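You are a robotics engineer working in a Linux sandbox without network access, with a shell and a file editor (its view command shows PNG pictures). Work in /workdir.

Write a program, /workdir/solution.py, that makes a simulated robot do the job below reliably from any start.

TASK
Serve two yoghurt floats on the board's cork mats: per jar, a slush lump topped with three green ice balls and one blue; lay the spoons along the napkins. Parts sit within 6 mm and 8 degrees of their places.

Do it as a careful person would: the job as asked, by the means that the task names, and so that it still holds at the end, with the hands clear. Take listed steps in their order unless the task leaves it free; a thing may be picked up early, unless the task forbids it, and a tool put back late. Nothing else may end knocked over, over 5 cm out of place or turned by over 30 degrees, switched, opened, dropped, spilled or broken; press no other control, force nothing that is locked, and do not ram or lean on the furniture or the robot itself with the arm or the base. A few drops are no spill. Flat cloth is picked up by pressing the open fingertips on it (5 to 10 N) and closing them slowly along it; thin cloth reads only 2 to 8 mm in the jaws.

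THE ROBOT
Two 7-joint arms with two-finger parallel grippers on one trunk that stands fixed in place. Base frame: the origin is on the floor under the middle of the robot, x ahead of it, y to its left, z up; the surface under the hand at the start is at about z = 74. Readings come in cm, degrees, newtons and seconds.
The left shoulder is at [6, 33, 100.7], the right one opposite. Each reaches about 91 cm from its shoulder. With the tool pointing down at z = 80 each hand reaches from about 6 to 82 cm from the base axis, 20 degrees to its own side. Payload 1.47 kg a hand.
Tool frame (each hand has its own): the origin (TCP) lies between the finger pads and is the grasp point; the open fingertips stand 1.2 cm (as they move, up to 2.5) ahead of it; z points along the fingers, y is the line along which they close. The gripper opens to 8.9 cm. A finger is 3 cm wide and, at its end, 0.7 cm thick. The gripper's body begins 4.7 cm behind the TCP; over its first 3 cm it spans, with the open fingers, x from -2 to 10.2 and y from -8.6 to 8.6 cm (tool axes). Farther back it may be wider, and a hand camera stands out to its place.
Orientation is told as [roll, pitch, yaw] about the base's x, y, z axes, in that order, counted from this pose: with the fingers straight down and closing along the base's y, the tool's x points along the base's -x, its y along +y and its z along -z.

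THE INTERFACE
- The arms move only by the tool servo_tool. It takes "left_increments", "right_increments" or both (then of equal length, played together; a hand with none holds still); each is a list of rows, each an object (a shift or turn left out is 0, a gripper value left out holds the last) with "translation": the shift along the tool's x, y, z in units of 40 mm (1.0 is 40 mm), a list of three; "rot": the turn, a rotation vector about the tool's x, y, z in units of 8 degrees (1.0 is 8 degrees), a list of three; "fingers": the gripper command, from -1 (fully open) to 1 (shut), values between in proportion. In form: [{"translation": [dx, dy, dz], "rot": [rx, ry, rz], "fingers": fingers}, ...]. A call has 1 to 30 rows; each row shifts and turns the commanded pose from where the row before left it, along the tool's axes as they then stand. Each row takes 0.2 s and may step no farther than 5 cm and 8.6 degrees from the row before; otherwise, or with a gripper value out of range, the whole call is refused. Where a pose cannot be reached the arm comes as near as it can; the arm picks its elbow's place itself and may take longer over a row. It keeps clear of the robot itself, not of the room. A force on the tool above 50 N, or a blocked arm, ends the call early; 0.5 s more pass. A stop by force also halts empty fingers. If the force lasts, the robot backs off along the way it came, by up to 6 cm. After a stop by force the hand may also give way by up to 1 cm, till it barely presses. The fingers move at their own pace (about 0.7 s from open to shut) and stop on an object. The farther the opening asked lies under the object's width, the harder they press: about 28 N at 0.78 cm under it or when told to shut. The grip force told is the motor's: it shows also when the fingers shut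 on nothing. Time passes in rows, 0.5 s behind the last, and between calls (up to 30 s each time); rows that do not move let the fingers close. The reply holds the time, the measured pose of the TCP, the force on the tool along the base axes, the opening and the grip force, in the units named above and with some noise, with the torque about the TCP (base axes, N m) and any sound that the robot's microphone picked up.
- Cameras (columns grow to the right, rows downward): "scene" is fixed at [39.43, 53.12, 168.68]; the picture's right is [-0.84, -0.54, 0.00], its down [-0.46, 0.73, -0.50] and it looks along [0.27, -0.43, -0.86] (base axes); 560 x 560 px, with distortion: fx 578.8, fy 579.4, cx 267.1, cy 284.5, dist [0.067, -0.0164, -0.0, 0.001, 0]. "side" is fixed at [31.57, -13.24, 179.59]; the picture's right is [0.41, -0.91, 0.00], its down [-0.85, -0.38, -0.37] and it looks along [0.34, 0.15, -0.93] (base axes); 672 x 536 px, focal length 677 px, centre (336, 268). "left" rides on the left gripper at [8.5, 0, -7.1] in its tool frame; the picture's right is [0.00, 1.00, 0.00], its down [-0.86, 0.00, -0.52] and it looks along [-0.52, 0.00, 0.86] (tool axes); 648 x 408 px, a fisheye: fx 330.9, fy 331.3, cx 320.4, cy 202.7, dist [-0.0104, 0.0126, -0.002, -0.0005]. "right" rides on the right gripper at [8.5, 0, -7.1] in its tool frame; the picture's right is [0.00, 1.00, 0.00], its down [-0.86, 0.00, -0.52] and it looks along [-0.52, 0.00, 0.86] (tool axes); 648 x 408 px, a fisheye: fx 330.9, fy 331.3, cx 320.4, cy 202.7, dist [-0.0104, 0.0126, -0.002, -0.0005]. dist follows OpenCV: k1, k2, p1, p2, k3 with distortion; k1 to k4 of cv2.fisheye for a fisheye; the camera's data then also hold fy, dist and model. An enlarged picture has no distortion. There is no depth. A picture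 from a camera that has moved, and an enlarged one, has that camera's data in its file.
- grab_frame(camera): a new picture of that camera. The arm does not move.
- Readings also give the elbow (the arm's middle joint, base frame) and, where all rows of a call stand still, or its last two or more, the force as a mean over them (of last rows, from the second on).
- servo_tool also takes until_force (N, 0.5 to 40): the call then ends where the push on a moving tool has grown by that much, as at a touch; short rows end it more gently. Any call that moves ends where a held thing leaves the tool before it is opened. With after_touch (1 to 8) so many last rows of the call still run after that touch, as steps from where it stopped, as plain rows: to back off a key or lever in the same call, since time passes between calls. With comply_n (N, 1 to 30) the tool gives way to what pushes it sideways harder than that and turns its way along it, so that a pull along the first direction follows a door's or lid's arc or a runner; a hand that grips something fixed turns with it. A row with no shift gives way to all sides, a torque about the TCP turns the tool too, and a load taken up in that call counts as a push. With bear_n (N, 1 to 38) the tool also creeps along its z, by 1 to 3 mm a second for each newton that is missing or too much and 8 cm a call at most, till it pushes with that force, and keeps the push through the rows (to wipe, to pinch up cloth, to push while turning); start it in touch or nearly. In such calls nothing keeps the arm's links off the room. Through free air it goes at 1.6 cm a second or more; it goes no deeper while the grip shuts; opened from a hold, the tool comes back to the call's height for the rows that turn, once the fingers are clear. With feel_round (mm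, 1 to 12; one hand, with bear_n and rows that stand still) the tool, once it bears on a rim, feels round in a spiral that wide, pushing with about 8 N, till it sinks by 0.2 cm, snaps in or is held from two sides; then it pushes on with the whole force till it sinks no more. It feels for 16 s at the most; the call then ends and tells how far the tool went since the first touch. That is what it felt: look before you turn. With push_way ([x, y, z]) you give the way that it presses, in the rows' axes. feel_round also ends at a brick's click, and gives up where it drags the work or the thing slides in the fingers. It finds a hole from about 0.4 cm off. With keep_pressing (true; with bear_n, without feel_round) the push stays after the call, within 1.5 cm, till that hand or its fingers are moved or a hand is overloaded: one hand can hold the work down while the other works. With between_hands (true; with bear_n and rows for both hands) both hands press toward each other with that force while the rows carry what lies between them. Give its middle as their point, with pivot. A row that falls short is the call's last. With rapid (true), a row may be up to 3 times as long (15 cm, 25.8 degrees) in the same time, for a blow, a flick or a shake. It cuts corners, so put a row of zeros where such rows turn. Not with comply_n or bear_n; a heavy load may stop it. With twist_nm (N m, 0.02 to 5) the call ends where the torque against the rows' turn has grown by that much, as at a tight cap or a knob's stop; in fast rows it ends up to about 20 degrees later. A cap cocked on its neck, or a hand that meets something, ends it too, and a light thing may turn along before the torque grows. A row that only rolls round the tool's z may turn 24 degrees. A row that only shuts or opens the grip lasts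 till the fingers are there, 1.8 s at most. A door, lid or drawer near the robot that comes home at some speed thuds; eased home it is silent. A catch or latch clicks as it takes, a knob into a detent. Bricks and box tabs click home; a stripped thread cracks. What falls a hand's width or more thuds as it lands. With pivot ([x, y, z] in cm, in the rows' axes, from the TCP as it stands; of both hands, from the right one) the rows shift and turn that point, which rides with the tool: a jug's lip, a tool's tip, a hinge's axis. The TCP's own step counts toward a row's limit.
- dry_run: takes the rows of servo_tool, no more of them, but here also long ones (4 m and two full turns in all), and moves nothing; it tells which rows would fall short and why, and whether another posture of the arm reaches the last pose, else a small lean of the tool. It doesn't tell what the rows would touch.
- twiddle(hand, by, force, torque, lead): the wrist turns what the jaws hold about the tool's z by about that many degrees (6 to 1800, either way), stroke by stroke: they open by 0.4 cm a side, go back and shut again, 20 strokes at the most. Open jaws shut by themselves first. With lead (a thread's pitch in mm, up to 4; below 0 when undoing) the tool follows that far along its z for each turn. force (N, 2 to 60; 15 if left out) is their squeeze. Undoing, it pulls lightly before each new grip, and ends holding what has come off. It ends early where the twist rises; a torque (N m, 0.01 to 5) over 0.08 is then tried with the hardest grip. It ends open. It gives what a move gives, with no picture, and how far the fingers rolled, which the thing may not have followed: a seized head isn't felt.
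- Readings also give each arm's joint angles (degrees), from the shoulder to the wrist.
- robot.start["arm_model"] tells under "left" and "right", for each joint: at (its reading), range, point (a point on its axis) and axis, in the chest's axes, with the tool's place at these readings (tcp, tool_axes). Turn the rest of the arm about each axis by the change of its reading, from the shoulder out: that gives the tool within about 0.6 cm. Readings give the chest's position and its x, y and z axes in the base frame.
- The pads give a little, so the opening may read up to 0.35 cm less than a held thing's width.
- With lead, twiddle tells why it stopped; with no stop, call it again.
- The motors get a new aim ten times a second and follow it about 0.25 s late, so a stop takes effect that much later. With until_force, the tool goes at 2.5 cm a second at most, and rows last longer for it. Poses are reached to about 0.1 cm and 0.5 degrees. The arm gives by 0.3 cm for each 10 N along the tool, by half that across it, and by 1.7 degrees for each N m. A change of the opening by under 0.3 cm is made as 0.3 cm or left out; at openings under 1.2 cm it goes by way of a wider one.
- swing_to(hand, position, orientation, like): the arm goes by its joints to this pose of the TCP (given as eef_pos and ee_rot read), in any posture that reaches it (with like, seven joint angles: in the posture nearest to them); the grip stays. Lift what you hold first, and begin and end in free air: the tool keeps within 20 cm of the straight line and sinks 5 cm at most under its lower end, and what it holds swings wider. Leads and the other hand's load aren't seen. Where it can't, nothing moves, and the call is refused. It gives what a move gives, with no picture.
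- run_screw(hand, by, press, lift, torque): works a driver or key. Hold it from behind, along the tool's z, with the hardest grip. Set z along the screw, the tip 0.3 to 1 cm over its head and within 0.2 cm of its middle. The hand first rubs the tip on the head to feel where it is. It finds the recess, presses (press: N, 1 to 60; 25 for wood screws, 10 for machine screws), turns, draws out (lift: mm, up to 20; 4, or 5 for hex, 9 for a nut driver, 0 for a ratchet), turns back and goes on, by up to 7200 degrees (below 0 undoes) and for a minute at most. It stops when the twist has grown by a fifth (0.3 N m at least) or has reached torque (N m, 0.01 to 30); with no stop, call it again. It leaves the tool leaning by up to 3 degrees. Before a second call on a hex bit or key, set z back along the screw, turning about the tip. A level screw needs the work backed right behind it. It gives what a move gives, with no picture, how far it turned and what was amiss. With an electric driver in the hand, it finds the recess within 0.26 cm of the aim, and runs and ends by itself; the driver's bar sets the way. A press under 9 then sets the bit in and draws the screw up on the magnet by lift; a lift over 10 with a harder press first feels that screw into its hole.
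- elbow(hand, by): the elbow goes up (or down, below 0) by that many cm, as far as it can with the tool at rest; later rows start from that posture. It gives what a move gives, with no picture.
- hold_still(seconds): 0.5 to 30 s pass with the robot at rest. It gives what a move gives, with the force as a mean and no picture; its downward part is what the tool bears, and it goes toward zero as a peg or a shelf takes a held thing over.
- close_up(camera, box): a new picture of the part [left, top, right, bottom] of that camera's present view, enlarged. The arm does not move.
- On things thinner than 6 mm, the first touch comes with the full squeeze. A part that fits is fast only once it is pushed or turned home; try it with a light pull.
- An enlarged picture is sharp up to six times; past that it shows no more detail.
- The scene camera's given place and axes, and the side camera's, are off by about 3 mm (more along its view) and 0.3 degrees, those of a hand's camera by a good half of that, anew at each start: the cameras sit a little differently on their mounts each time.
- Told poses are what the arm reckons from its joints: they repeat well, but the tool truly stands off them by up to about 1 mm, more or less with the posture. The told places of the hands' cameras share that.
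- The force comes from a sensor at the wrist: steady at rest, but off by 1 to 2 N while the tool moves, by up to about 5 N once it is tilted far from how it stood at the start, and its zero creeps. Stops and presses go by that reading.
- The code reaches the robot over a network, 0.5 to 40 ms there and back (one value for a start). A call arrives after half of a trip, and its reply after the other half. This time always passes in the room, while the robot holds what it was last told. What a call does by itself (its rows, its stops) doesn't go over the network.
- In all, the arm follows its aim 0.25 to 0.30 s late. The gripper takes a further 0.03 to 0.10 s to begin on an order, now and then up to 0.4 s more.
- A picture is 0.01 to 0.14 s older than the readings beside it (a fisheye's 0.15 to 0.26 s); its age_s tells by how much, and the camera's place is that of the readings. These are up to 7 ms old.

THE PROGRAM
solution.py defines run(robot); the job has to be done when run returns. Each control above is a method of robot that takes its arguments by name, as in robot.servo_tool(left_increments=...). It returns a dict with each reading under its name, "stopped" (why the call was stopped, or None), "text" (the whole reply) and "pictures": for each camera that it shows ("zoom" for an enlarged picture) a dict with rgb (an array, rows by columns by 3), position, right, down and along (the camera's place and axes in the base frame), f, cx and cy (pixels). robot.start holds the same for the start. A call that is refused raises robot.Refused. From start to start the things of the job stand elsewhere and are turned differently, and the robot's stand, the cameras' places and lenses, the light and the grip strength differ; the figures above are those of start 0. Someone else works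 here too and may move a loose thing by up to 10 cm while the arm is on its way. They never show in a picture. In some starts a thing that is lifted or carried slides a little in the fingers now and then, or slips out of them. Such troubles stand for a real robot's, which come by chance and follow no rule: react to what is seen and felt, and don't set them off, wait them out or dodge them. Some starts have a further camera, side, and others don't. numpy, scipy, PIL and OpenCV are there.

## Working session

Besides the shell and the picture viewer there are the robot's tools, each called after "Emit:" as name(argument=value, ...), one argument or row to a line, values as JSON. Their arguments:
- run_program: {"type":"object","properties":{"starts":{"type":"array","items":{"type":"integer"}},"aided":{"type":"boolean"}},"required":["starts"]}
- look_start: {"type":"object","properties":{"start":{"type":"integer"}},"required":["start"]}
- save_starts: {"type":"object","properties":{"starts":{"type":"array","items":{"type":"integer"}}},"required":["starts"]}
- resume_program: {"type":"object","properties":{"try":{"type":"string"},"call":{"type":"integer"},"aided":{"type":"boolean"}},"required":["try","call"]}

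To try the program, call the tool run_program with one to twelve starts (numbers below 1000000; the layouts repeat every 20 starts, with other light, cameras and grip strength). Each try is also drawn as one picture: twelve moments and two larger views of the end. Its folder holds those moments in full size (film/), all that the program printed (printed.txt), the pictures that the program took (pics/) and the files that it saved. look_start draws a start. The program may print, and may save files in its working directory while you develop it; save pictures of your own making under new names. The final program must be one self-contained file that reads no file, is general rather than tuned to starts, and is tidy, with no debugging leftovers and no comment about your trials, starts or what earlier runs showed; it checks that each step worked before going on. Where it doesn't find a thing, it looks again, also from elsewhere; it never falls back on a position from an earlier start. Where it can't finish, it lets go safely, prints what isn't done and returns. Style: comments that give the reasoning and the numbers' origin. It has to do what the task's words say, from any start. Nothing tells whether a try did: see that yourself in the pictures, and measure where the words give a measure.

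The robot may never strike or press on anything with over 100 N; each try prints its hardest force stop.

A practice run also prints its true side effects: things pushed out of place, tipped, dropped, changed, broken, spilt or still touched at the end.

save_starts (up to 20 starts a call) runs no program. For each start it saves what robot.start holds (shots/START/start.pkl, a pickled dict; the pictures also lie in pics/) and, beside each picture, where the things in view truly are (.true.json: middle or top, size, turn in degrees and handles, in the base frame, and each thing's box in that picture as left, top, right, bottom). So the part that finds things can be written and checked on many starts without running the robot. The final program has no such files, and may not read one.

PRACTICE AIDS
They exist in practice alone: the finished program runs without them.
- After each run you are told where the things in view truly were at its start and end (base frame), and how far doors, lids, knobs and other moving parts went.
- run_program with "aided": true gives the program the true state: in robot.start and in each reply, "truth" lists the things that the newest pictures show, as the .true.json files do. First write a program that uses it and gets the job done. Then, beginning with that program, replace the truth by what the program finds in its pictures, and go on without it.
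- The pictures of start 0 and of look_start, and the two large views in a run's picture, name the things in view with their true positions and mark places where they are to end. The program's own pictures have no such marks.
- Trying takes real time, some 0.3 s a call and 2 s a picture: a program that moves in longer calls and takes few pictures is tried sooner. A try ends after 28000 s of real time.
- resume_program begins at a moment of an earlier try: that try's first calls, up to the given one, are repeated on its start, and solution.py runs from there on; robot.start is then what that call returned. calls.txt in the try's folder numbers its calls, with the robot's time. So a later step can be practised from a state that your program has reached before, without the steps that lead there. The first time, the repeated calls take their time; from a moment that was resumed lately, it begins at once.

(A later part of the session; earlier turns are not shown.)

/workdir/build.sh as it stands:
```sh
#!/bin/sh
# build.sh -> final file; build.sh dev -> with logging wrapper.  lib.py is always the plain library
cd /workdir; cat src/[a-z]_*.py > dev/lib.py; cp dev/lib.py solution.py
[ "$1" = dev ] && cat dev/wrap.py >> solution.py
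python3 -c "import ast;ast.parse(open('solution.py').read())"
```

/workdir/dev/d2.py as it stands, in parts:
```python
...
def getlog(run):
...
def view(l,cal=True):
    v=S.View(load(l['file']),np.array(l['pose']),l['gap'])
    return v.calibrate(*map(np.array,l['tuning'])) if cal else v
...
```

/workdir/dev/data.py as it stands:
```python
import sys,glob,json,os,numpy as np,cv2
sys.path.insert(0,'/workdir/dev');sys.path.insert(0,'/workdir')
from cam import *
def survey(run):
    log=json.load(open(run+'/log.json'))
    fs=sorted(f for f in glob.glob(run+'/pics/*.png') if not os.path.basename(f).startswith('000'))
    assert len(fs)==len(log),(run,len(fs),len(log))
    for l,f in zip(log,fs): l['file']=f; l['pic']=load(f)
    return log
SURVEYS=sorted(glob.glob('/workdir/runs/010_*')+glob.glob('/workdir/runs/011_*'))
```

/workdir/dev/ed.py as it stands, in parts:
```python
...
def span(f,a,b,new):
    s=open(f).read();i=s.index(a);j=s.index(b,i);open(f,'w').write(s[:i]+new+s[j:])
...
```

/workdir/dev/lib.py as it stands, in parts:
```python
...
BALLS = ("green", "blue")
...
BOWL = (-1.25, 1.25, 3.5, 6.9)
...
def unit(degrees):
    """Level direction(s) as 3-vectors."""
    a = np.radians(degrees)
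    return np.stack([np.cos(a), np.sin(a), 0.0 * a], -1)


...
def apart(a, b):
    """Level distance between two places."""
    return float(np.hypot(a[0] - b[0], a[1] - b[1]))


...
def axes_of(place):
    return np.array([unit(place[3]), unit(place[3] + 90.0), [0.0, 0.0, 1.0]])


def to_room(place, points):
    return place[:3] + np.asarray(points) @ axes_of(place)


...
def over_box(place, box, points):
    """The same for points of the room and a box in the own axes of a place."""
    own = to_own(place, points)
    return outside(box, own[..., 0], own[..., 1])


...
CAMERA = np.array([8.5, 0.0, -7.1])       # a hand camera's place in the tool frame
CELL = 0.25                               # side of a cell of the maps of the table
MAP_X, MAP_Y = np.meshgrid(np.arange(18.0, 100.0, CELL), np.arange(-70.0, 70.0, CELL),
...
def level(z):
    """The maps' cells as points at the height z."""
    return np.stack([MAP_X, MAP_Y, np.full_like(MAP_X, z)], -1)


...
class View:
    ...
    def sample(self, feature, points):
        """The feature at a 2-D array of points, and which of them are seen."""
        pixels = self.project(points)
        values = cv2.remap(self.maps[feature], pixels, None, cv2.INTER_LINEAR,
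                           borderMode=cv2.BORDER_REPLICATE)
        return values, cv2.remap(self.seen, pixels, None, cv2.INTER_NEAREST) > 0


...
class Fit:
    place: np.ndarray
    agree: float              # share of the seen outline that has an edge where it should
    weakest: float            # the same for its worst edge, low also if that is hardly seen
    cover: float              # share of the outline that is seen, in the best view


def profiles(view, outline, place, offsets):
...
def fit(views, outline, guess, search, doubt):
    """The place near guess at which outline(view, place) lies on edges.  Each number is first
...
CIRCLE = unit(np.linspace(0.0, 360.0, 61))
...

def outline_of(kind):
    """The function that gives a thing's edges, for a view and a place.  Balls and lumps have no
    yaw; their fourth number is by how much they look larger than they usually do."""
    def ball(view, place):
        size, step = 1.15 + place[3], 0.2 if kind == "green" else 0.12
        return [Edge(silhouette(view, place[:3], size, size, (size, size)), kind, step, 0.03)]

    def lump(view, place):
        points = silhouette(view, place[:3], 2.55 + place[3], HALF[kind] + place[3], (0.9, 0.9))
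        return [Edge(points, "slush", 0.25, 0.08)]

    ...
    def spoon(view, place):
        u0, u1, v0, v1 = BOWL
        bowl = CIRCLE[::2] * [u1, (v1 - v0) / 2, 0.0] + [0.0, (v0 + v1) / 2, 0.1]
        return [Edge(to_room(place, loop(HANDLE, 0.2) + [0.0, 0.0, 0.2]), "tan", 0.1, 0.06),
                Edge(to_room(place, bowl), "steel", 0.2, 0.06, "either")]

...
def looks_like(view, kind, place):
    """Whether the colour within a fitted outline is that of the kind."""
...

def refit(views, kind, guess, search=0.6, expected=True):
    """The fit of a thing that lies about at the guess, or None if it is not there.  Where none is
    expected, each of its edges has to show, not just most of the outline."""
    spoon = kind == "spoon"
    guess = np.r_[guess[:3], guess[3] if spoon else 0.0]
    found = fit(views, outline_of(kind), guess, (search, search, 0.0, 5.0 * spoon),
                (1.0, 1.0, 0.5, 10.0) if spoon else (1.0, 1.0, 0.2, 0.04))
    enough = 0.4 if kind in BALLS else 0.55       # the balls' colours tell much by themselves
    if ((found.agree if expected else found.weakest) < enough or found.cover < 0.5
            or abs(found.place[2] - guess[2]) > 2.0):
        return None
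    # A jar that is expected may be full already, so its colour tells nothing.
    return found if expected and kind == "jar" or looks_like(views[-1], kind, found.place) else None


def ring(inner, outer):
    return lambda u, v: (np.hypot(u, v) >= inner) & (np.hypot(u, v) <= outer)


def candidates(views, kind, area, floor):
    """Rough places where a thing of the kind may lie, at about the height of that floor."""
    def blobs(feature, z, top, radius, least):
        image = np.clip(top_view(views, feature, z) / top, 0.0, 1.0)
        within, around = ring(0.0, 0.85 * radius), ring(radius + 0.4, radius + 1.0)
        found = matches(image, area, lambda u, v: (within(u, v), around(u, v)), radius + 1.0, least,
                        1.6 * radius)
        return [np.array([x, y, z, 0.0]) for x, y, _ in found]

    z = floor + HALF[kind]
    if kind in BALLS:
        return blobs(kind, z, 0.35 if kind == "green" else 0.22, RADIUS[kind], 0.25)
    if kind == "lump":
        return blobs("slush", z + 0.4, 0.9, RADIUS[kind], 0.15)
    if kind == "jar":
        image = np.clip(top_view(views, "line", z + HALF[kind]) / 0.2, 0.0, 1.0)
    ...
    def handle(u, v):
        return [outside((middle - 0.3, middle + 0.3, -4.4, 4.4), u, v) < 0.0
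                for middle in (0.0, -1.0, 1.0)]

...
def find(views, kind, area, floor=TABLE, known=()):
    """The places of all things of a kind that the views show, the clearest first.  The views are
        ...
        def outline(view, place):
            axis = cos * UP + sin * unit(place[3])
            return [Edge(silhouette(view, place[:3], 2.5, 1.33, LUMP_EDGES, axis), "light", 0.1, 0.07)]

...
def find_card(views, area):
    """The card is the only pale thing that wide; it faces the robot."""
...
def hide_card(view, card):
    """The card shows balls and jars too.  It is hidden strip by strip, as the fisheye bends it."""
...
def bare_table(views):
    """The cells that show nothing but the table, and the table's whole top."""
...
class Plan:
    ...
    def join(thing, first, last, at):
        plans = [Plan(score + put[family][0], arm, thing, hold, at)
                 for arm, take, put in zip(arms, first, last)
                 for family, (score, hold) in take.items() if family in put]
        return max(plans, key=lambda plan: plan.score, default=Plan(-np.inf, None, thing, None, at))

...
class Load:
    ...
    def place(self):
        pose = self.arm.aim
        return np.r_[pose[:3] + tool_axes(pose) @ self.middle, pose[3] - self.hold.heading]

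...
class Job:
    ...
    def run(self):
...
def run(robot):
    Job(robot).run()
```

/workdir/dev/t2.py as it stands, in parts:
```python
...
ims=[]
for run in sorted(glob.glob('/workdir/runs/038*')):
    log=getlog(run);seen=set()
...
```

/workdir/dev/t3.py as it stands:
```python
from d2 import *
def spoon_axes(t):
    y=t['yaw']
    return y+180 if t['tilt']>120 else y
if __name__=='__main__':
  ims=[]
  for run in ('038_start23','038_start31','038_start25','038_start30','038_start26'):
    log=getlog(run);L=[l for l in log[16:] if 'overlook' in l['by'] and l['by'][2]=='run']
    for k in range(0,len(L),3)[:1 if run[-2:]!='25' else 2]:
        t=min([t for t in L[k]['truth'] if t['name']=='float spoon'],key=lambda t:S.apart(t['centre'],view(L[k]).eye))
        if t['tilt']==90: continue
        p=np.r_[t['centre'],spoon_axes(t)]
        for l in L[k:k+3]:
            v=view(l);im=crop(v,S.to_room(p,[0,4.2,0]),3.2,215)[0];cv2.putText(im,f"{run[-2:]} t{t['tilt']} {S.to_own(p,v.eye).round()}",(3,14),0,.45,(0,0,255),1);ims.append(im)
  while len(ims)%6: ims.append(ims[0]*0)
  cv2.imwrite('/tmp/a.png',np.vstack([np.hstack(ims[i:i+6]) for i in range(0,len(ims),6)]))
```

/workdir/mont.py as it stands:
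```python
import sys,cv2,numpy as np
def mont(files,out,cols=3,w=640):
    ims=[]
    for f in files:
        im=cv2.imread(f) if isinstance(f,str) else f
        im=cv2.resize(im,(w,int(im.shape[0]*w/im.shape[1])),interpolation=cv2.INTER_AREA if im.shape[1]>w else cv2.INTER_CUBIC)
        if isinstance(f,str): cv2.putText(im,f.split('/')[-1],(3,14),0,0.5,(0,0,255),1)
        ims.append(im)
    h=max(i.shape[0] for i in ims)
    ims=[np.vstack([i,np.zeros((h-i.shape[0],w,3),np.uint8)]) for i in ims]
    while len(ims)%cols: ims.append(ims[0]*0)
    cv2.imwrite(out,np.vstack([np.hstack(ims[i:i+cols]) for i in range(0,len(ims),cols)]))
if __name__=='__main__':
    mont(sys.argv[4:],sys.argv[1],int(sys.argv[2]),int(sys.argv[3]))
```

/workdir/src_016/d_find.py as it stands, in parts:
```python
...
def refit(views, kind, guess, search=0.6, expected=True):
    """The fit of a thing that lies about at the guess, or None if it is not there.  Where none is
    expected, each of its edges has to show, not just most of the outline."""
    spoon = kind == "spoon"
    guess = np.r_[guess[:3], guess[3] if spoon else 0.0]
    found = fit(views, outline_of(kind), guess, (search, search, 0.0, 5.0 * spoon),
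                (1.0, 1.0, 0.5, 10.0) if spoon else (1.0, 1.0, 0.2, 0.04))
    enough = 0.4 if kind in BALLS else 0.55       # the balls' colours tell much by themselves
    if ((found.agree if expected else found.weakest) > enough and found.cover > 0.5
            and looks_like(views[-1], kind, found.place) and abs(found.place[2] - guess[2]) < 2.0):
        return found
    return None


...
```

```bash
cd /workdir && cat > /tmp/e.py <<'E'
import sys;sys.path.insert(0,'dev');from ed import *
sub(D,'def outline_of(kind):','def outline_of(kind, roll=0.0):')
sub(D,'''    yaw; their fourth number is by how much they look larger than they usually do."""''','''    yaw; their fourth number is by how much they look larger than they usually do.  A spoon that
    has fallen may lie rolled about its handle."""''')
sub(D,'''        bowl = CIRCLE[::2] * [u1, (v1 - v0) / 2, 0.0] + [0.0, (v0 + v1) / 2, 0.1]
''','''        radii = [u1 * unit(roll)[[0, 2, 1]], [0.0, (v1 - v0) / 2, 0.0]]
        bowl = CIRCLE[::2, :2] @ radii + [0.0, (v0 + v1) / 2, 0.1]
''')
span(D,'def refit(views','def ring(','''def refit(views, kind, guess, search=0.6, expected=True):
    """The fit of a thing that lies about at the guess, or None if it is not there.  Where none is
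    expected, each of its edges has to show, not just most of the outline."""
    spoon = kind == "spoon"
    guess = np.r_[guess[:3], guess[3] if spoon else 0.0]
    enough = 0.4 if kind in BALLS else 0.55       # the balls' colours tell much by themselves
    fits = []
    for roll in (0.0, 90.0, 45.0, -45.0) if spoon else (0.0,):
        found = fit(views, outline_of(kind, roll), guess, (search, search, 0.0, 5.0 * spoon),
                    (1.0, 1.0, 0.5, 10.0) if spoon else (1.0, 1.0, 0.2, 0.04))
        found.roll = roll
        if (found.agree if expected else found.weakest) > enough and found.cover > 0.5:
            fits += [found] * (abs(found.place[2] - guess[2]) < 2.0)
        if found.weakest > 0.75 or found.agree < 0.3:
            break
    found = max(fits, key=lambda found: found.weakest - 0.15 * bool(found.roll), default=None)
    # A jar that is expected may be full already, so its colour tells nothing.
    if found and (expected and kind == "jar" or looks_like(views[-1], kind, found.place)):
        return found
    return None


def hollow_up(view, spoon):
    """Whether a level spoon's bowl is hollow side up.  Then it mirrors the room's lamps on its
    side away from them, half a radius from its middle; its back does so on the side toward them."""
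    disc = np.linspace(0.1, 0.9, 9)[:, None, None] * CIRCLE[1:]
    u0, u1, v0, v1 = BOWL
    points = disc * [u1, (v1 - v0) / 2, 0.0] + [0.0, (v0 + v1) / 2, 0.0]
    light = view.sample("light", to_room(spoon, points))[0]
    glint = np.maximum(light - np.median(light), 0.0) ** 2
    return (glint * (disc @ axes_of(spoon) @ LAMPS)).sum() < 0.0


''')
sub(C,'''    cover: float              # share of the outline that is seen, in the best view
''','''    cover: float              # share of the outline that is seen, in the best view
    roll: float = 0.0         # of a spoon about its handle
''')
sub(C,'''CELL = 0.25 ''','''LAMPS = unit(210.0)                       # the room is lit from behind the robot's right shoulder
CELL = 0.25 ''')
E
python /tmp/e.py && ./build.sh dev && cd dev && cat > t5.py <<'E'
from d2 import *
from t3 import spoon_axes
from multiprocessing import Pool
def one(run):
    log=getlog(run);out=[]
    i=max(k for k,l in enumerate(log) if 'sweep' in l['by'])-7
    views=[view(l) for l in log[i:i+8]]
    bare,area=S.bare_table(views);card=S.find_card(views,area)
    area&=S.over_box(card,(0,99,-21,21),S.level(74.))>1
    for v in views: S.hide_card(v,card)
    t0=time.time();P=S.find(views,'spoon',area);dt=time.time()-t0
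    T={tuple(t['centre']):t for l in log[i:i+8] for t in l['truth'] if t['name']=='float spoon'}
    for t in T.values():
        p=min(P,key=lambda p:S.apart(p,t['centre'])) if P else np.zeros(4)
        s=f"{run[-7:]} n{len(P)} {dt:.0f}s tilt {t['tilt']} z {t['centre'][2]} err {p[:3]-t['centre']} yaw {p[3]:.0f}/{t['yaw']:.0f}"
        for l in log[i+8:]:
            v=view(l)
            if S.apart(v.eye,t['centre'])<.6:
                f=S.refit([v],'spoon',p,1.)
                s+=' | None' if f is None else f" | {f.place[:3]-t['centre']} roll {f.roll} {f.agree:.2f} {f.weakest:.2f} up {S.hollow_up(v,f.place)}"
        out.append(s)
    return out
if __name__=='__main__':
    for o in Pool(2).imap(one,sorted(glob.glob('/workdir/runs/038*'))): print('\n'.join(o))
E
python t5.py
```

```text
multiprocessing.pool.RemoteTraceback: 
"""
Traceback (most recent call last):
  File "/workdir/dev/t5.py", line 11, in one
    t0=time.time();P=S.find(views,'spoon',area);dt=time.time()-t0
                     ~~~~~~^^^^^^^^^^^^^^^^^^^^
  File "/workdir/dev/lib.py", line 768, in find
    fits += itertools.islice(filter(None, tries), 1)
  File "/workdir/dev/lib.py", line 767, in <genexpr>
    tries = (refit([view], kind, guess, 1.0, n < len(known)) for view in nearest(views, guess, 3))
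             ~~~~~^^^^^^^^^^^^^^^^^^^^^^^^^^^^^^^^^^^^^^^^^^
  File "/workdir/dev/lib.py", line 706, in refit
    fits += [found] * (abs(found.place[2] - guess[2]) < 2.0)
            ~~~~~~~~^~~~~~~~~~~~~~~~~~~~~~~~~~~~~~~~~~~~~~~~
TypeError: can't multiply sequence by non-int of type 'numpy.bool'
"""

The above exception was the direct cause of the following exception:

Traceback (most recent call last):
  File "/workdir/dev/t5.py", line 24, in <module>
    for o in Pool(2).imap(one,sorted(glob.glob('/workdir/runs/038*'))): print('\n'.join(o))
             ~~~~~~~~~~~~^^^^^^^^^^^^^^^^^^^^^^^^^^^^^^^^^^^^^^^^^^^^^
TypeError: can't multiply sequence by non-int of type 'numpy.bool'
```

```bash
cd /workdir && cat > /tmp/e.py <<'E'
import sys;sys.path.insert(0,'dev');from ed import *
span(D,'        if (found.agree if expected else found.weakest) > enough','        if found.weakest > 0.75','''        if ((found.agree if expected else found.weakest) > enough and found.cover > 0.5
                and abs(found.place[2] - guess[2]) < 2.0):
            fits.append(found)
''')
E
python /tmp/e.py && ./build.sh dev && cd dev && python t5.py | cut -c1-200
```

```text
start20 n2 9s tilt 0 z 76.1 err [ 0.07 -0.   -0.2 ] yaw 263/-97 | [-0.01  0.02 -0.09] roll 0.0 0.98 0.93 up True
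start20 n2 9s tilt 8 z 75.3 err [-0.01  0.09  0.16] yaw 308/-51 | [0.2  0.23 0.2 ] roll 0.0 0.84 0.60 up True
start21 n2 8s tilt 0 z 76.1 err [ 0.05 -0.05 -0.02] yaw 269/-92 | [-0.02 -0.    0.01] roll 0.0 0.98 0.93 up True
start21 n2 8s tilt 0 z 76.1 err [ 0.12 -0.1  -0.09] yaw 269/-92 | [ 0.01 -0.    0.  ] roll 0.0 0.98 0.93 up True
start22 n2 6s tilt 160 z 74.7 err [-0.28  0.27  1.15] yaw 256/76 | [-0.25  0.07  1.64] roll 0.0 0.72 0.27 up False
start22 n2 6s tilt 0 z 76.1 err [-0.    0.02 -0.13] yaw 269/-91 | [-0.05  0.01 -0.04] roll 0.0 0.98 0.90 up True
start23 n2 8s tilt 180 z 74.5 err [ 0.3  -0.01  0.8 ] yaw 259/79 | [ 0.04 -0.05  0.23] roll 0.0 0.95 0.80 up False
start23 n2 8s tilt 0 z 76.1 err [-0.05 -0.02 -0.08] yaw 256/-104 | [-0.05 -0.02  0.03] roll 0.0 0.97 0.87 up True
start24 n3 6s tilt 0 z 76.1 err [-0.02 -0.07 -0.2 ] yaw 274/-86 | [-0.07 -0.02 -0.04] roll 0.0 0.97 0.87 up True
start24 n3 6s tilt 0 z 76.1 err [-0.03  0.04 -0.02] yaw 274/-87 | [-0.05  0.04 -0.05] roll 0.0 0.98 0.90 up True
start25 n2 7s tilt 0 z 76.2 err [-0.17 -0.12 -0.11] yaw 270/-90 | [-0.03 -0.18  0.  ] roll 0.0 0.96 0.83 up True
start25 n2 7s tilt 0 z 76.1 err [-0.12 -0.12 -0.1 ] yaw 267/-93 | [-0.02 -0.18 -0.01] roll 0.0 0.98 0.90 up True
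start26 n4 8s tilt 90 z 74.9 err [-0.06 -0.63  1.16] yaw 267/175 | [ 0.    0.02 -0.27] roll 0.0 0.77 0.00 up False
start26 n4 8s tilt 0 z 76.2 err [-0.23 -0.17  0.44] yaw 10/10 | [-0.09  0.01  0.11] roll 0.0 0.89 0.57 up True
start27 n2 6s tilt 180 z 74.5 err [ 0.12 -0.    0.52] yaw 262/82 | [ 0.06 -0.04  0.22] roll 0.0 0.95 0.80 up False
start27 n2 6s tilt 180 z 74.5 err [-2.39  0.12  1.26] yaw 272/90 | [-2.5  -0.04  0.96] roll 90.0 0.57 0.47 up True
start28 n5 6s tilt 44 z 76.3 err [-0.07 -0.09 -0.12] yaw 274/-87 | [-0.11 -0.08 -0.17] roll 45.0 0.68 0.67 up True
start28 n5 6s tilt 0 z 76.1 err [-0.08  0.03 -0.18] yaw 274/-87 | [-0.05 -0.    0.03] roll 0.0 0.98 0.93 up True
start29 n3 7s tilt 90 z 75.3 err [-3.85  0.52  0.59] yaw 92/-180 | [-3.42 -0.26 -0.32] roll 90.0 0.58 0.20 up False
start29 n3 7s tilt 0 z 75.3 err [ 0.05  0.13 -0.14] yaw 273/-87 | [-0.01  0.08 -0.09] roll 0.0 0.98 0.90 up True
start30 n2 6s tilt 0 z 76.1 err [-0.28 -0.04  0.32] yaw 139/138 | [-0.15 -0.07  0.19] roll 0.0 0.96 0.83 up True
start30 n2 6s tilt 0 z 76.1 err [-0.12  0.11 -0.21] yaw 252/-108 | [-0.06 -0.01 -0.01] roll 0.0 0.97 0.87 up True
start31 n3 6s tilt 180 z 74.5 err [-0.37  0.4   1.35] yaw 280/100 | [-0.13 -0.05  0.6 ] roll 0.0 0.78 0.40 up False
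start31 n3 6s tilt 1 z 76.2 err [ 0.05 -0.01 -0.2 ] yaw 284/-76 | [-0.    0.01 -0.08] roll 0.0 0.93 0.73 up True
```

```bash
cd /workdir; ls; wc -l src/*; cat build.sh; cat src/a_head.py
```

```text
build.sh
dev
m.png
m2.png
m_scene0.png
m_scene1.png
mont.py
notes.txt
pics
rect1.py
runs
shots
solution.py
src
src_016
src_026
src_037
start0
t1.py
  137 src/a_head.py
  225 src/b_arm.py
  259 src/c_view.py
  255 src/d_find.py
  392 src/e_plan.py
  600 src/f_job.py
 1868 total
#!/bin/sh
# build.sh -> final file; build.sh dev -> with logging wrapper.  lib.py is always the plain library
cd /workdir; cat src/[a-z]_*.py > dev/lib.py; cp dev/lib.py solution.py
[ "$1" = dev ] && cat dev/wrap.py >> solution.py
python3 -c "import ast;ast.parse(open('solution.py').read())"
"""Serve two yoghurt floats as the instruction card on the table shows them.

Order: jars onto the cork mats, a slush lump into each, four ice balls onto each lump, spoons
onto the napkins.  Everything is found with the two hand cameras.  Lengths are in cm, angles in
degrees, forces in N; a place is [x, y, z, yaw] of a thing's middle in the base frame.
"""
import contextlib
import itertools
from dataclasses import dataclass

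import cv2
import numpy as np
from scipy import ndimage, optimize
from scipy.spatial.transform import Rotation

# ---------------------------------------------------------------------------------------------
# The things, with their sizes as measured in rectified pictures.

TABLE = 74.0                  # height of the table top
UP = np.array([0.0, 0.0, 1.0])
HEADINGS = np.arange(0.0, 360.0, 15.0)
BALLS = ("green", "blue")
KINDS = ("jar", "lump", *BALLS, "spoon")
RADIUS = {"jar": 4.05, "lump": 2.48, "green": 1.2, "blue": 1.2, "spoon": 7.1}
HALF = {"jar": 4.6, "lump": 1.3, "green": 1.2, "blue": 1.2, "spoon": 0.5}    # half the height
RIM, MOUTH = 3.2, 3.08        # radius of a jar's rim: its middle and its inside
LUMP_EDGES = (0.35, 0.9)      # radii of a lump's edges, round its flat underside and its top
LUMP_IN_JAR = 0.1             # a lump's middle rests this far above its jar's middle
# A spoon's own axes: u across it, v toward its bowl.  Boxes are (u0, u1, v0, v1).
HANDLE = (-0.52, 0.52, -7.1, 1.65)
BOWL = (-1.25, 1.25, 3.5, 6.9)
# The board's own axes: u along it toward the napkin at its end, v across; its place is its top.
BOARD = (-16.0, 16.0, -7.0, 7.0)
BOARD_TOP = TABLE + 1.7
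MATS, MAT_RADIUS, MAT_DEPTH = (-11.0, 5.0), 3.45, 0.5
NAPKINS = [(u - 2.0, u + 2.0, -6.4, 6.4) for u in (-3.0, 13.0)]
# The card's plan view shows the balls in a square round the jar's axis, blue toward +u and -v.
# Given are each ball's direction from the axis, and where it waits till the last one is in.
TOPPING = (("green", 135.0, 135.0), ("green", 45.0, 51.0), ("green", 225.0, 219.0),
           ("blue", -45.0, -45.0))
TOPPING_RADIUS = 1.73         # four 2.4 cm balls that all but touch
AT_WALL = 2.05                # a ball this far from the jar's axis lies against the glass
# The card stands on a foot 42 wide and leans back; its place is the middle of that foot, with
# u pointing behind it.
CARD_HALF, CARD_HEIGHT, CARD_LEAN = 21.0, 26.0, 28.0


class Trouble(Exception):
    """A step went otherwise than planned: the hands are cleared and the table is looked over."""


class OutOfReach(Trouble):
    """A move fell short, with the arm stretched out or a joint at its end."""


@dataclass(eq=False)
class Thing:
    kind: str
    place: np.ndarray
    served: bool = False
    tilt: float = 0.0         # of a lump that has bounced up; its yaw is then the way its top faces

    def beside(self, points):
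        """Level distance of points from the thing."""
        u, v, z = np.moveaxis(to_own(self.place, points), -1, 0)
        if self.kind == "spoon":
            return np.minimum(outside(HANDLE, u, v), outside(BOWL, u, v))
        if self.kind == "jar":    # it narrows from its belly to its rim
            return np.hypot(u, v) - np.interp(z, (-0.6, HALF["jar"]), (RADIUS["jar"], RIM + 0.15))
        return np.hypot(u, v) - RADIUS[self.kind]


def unit(degrees):
    """Level direction(s) as 3-vectors."""
    a = np.radians(degrees)
    return np.stack([np.cos(a), np.sin(a), 0.0 * a], -1)


def wrap(degrees):
    return (degrees + 180.0) % 360.0 - 180.0


def apart(a, b):
    """Level distance between two places."""
    return float(np.hypot(a[0] - b[0], a[1] - b[1]))


def direction(start, points):
    """Level direction from a place to the point(s)."""
    d = np.asarray(points)[..., :2] - start[:2]
    return np.degrees(np.arctan2(d[..., 1], d[..., 0]))


def axes_of(place):
    return np.array([unit(place[3]), unit(place[3] + 90.0), [0.0, 0.0, 1.0]])


def to_room(place, points):
    return place[:3] + np.asarray(points) @ axes_of(place)


def to_own(place, points):
    return (np.asarray(points) - place[:3]) @ axes_of(place).T


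def outside(box, u, v):
    """Distance of (u, v) from a box, below zero within it."""
    du, dv = np.maximum(box[0] - u, u - box[1]), np.maximum(box[2] - v, v - box[3])
    return corner(du, dv)


def over_box(place, box, points):
    """The same for points of the room and a box in the own axes of a place."""
    own = to_own(place, points)
    return outside(box, own[..., 0], own[..., 1])


def corner(a, b):
    """Signed distance from a corner, given the signed distances from its two faces."""
    return np.hypot(np.maximum(a, 0.0), np.maximum(b, 0.0)) + np.minimum(np.maximum(a, b), 0.0)


def block(xs, ys, zs, step=0.8):
    """Points along the twelve edges of a box."""
    lines = [np.linspace(a, b, 2 + int(abs(b - a) / step)) for a, b in (xs, ys, zs)]
    points = np.array(list(itertools.product(*lines)))
    on_face = (points == points.min(0)) | (points == points.max(0))
    return points[on_face.sum(1) >= 2]


def skin(kind):
    """Points on a thing's surface, in its own axes."""
    if kind == "spoon":
        return np.vstack([block(box[:2], box[2:], (-0.5, 0.5)) for box in (HANDLE, BOWL)])
    ring = RADIUS[kind] * unit(np.arange(0.0, 360.0, 15.0))
    return np.vstack([ring * size + [0.0, 0.0, height * HALF[kind]]
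                      for size, height in ((0.75, -1.0), (1.0, -0.5), (1.0, 0.4), (0.83, 1.0))])
```

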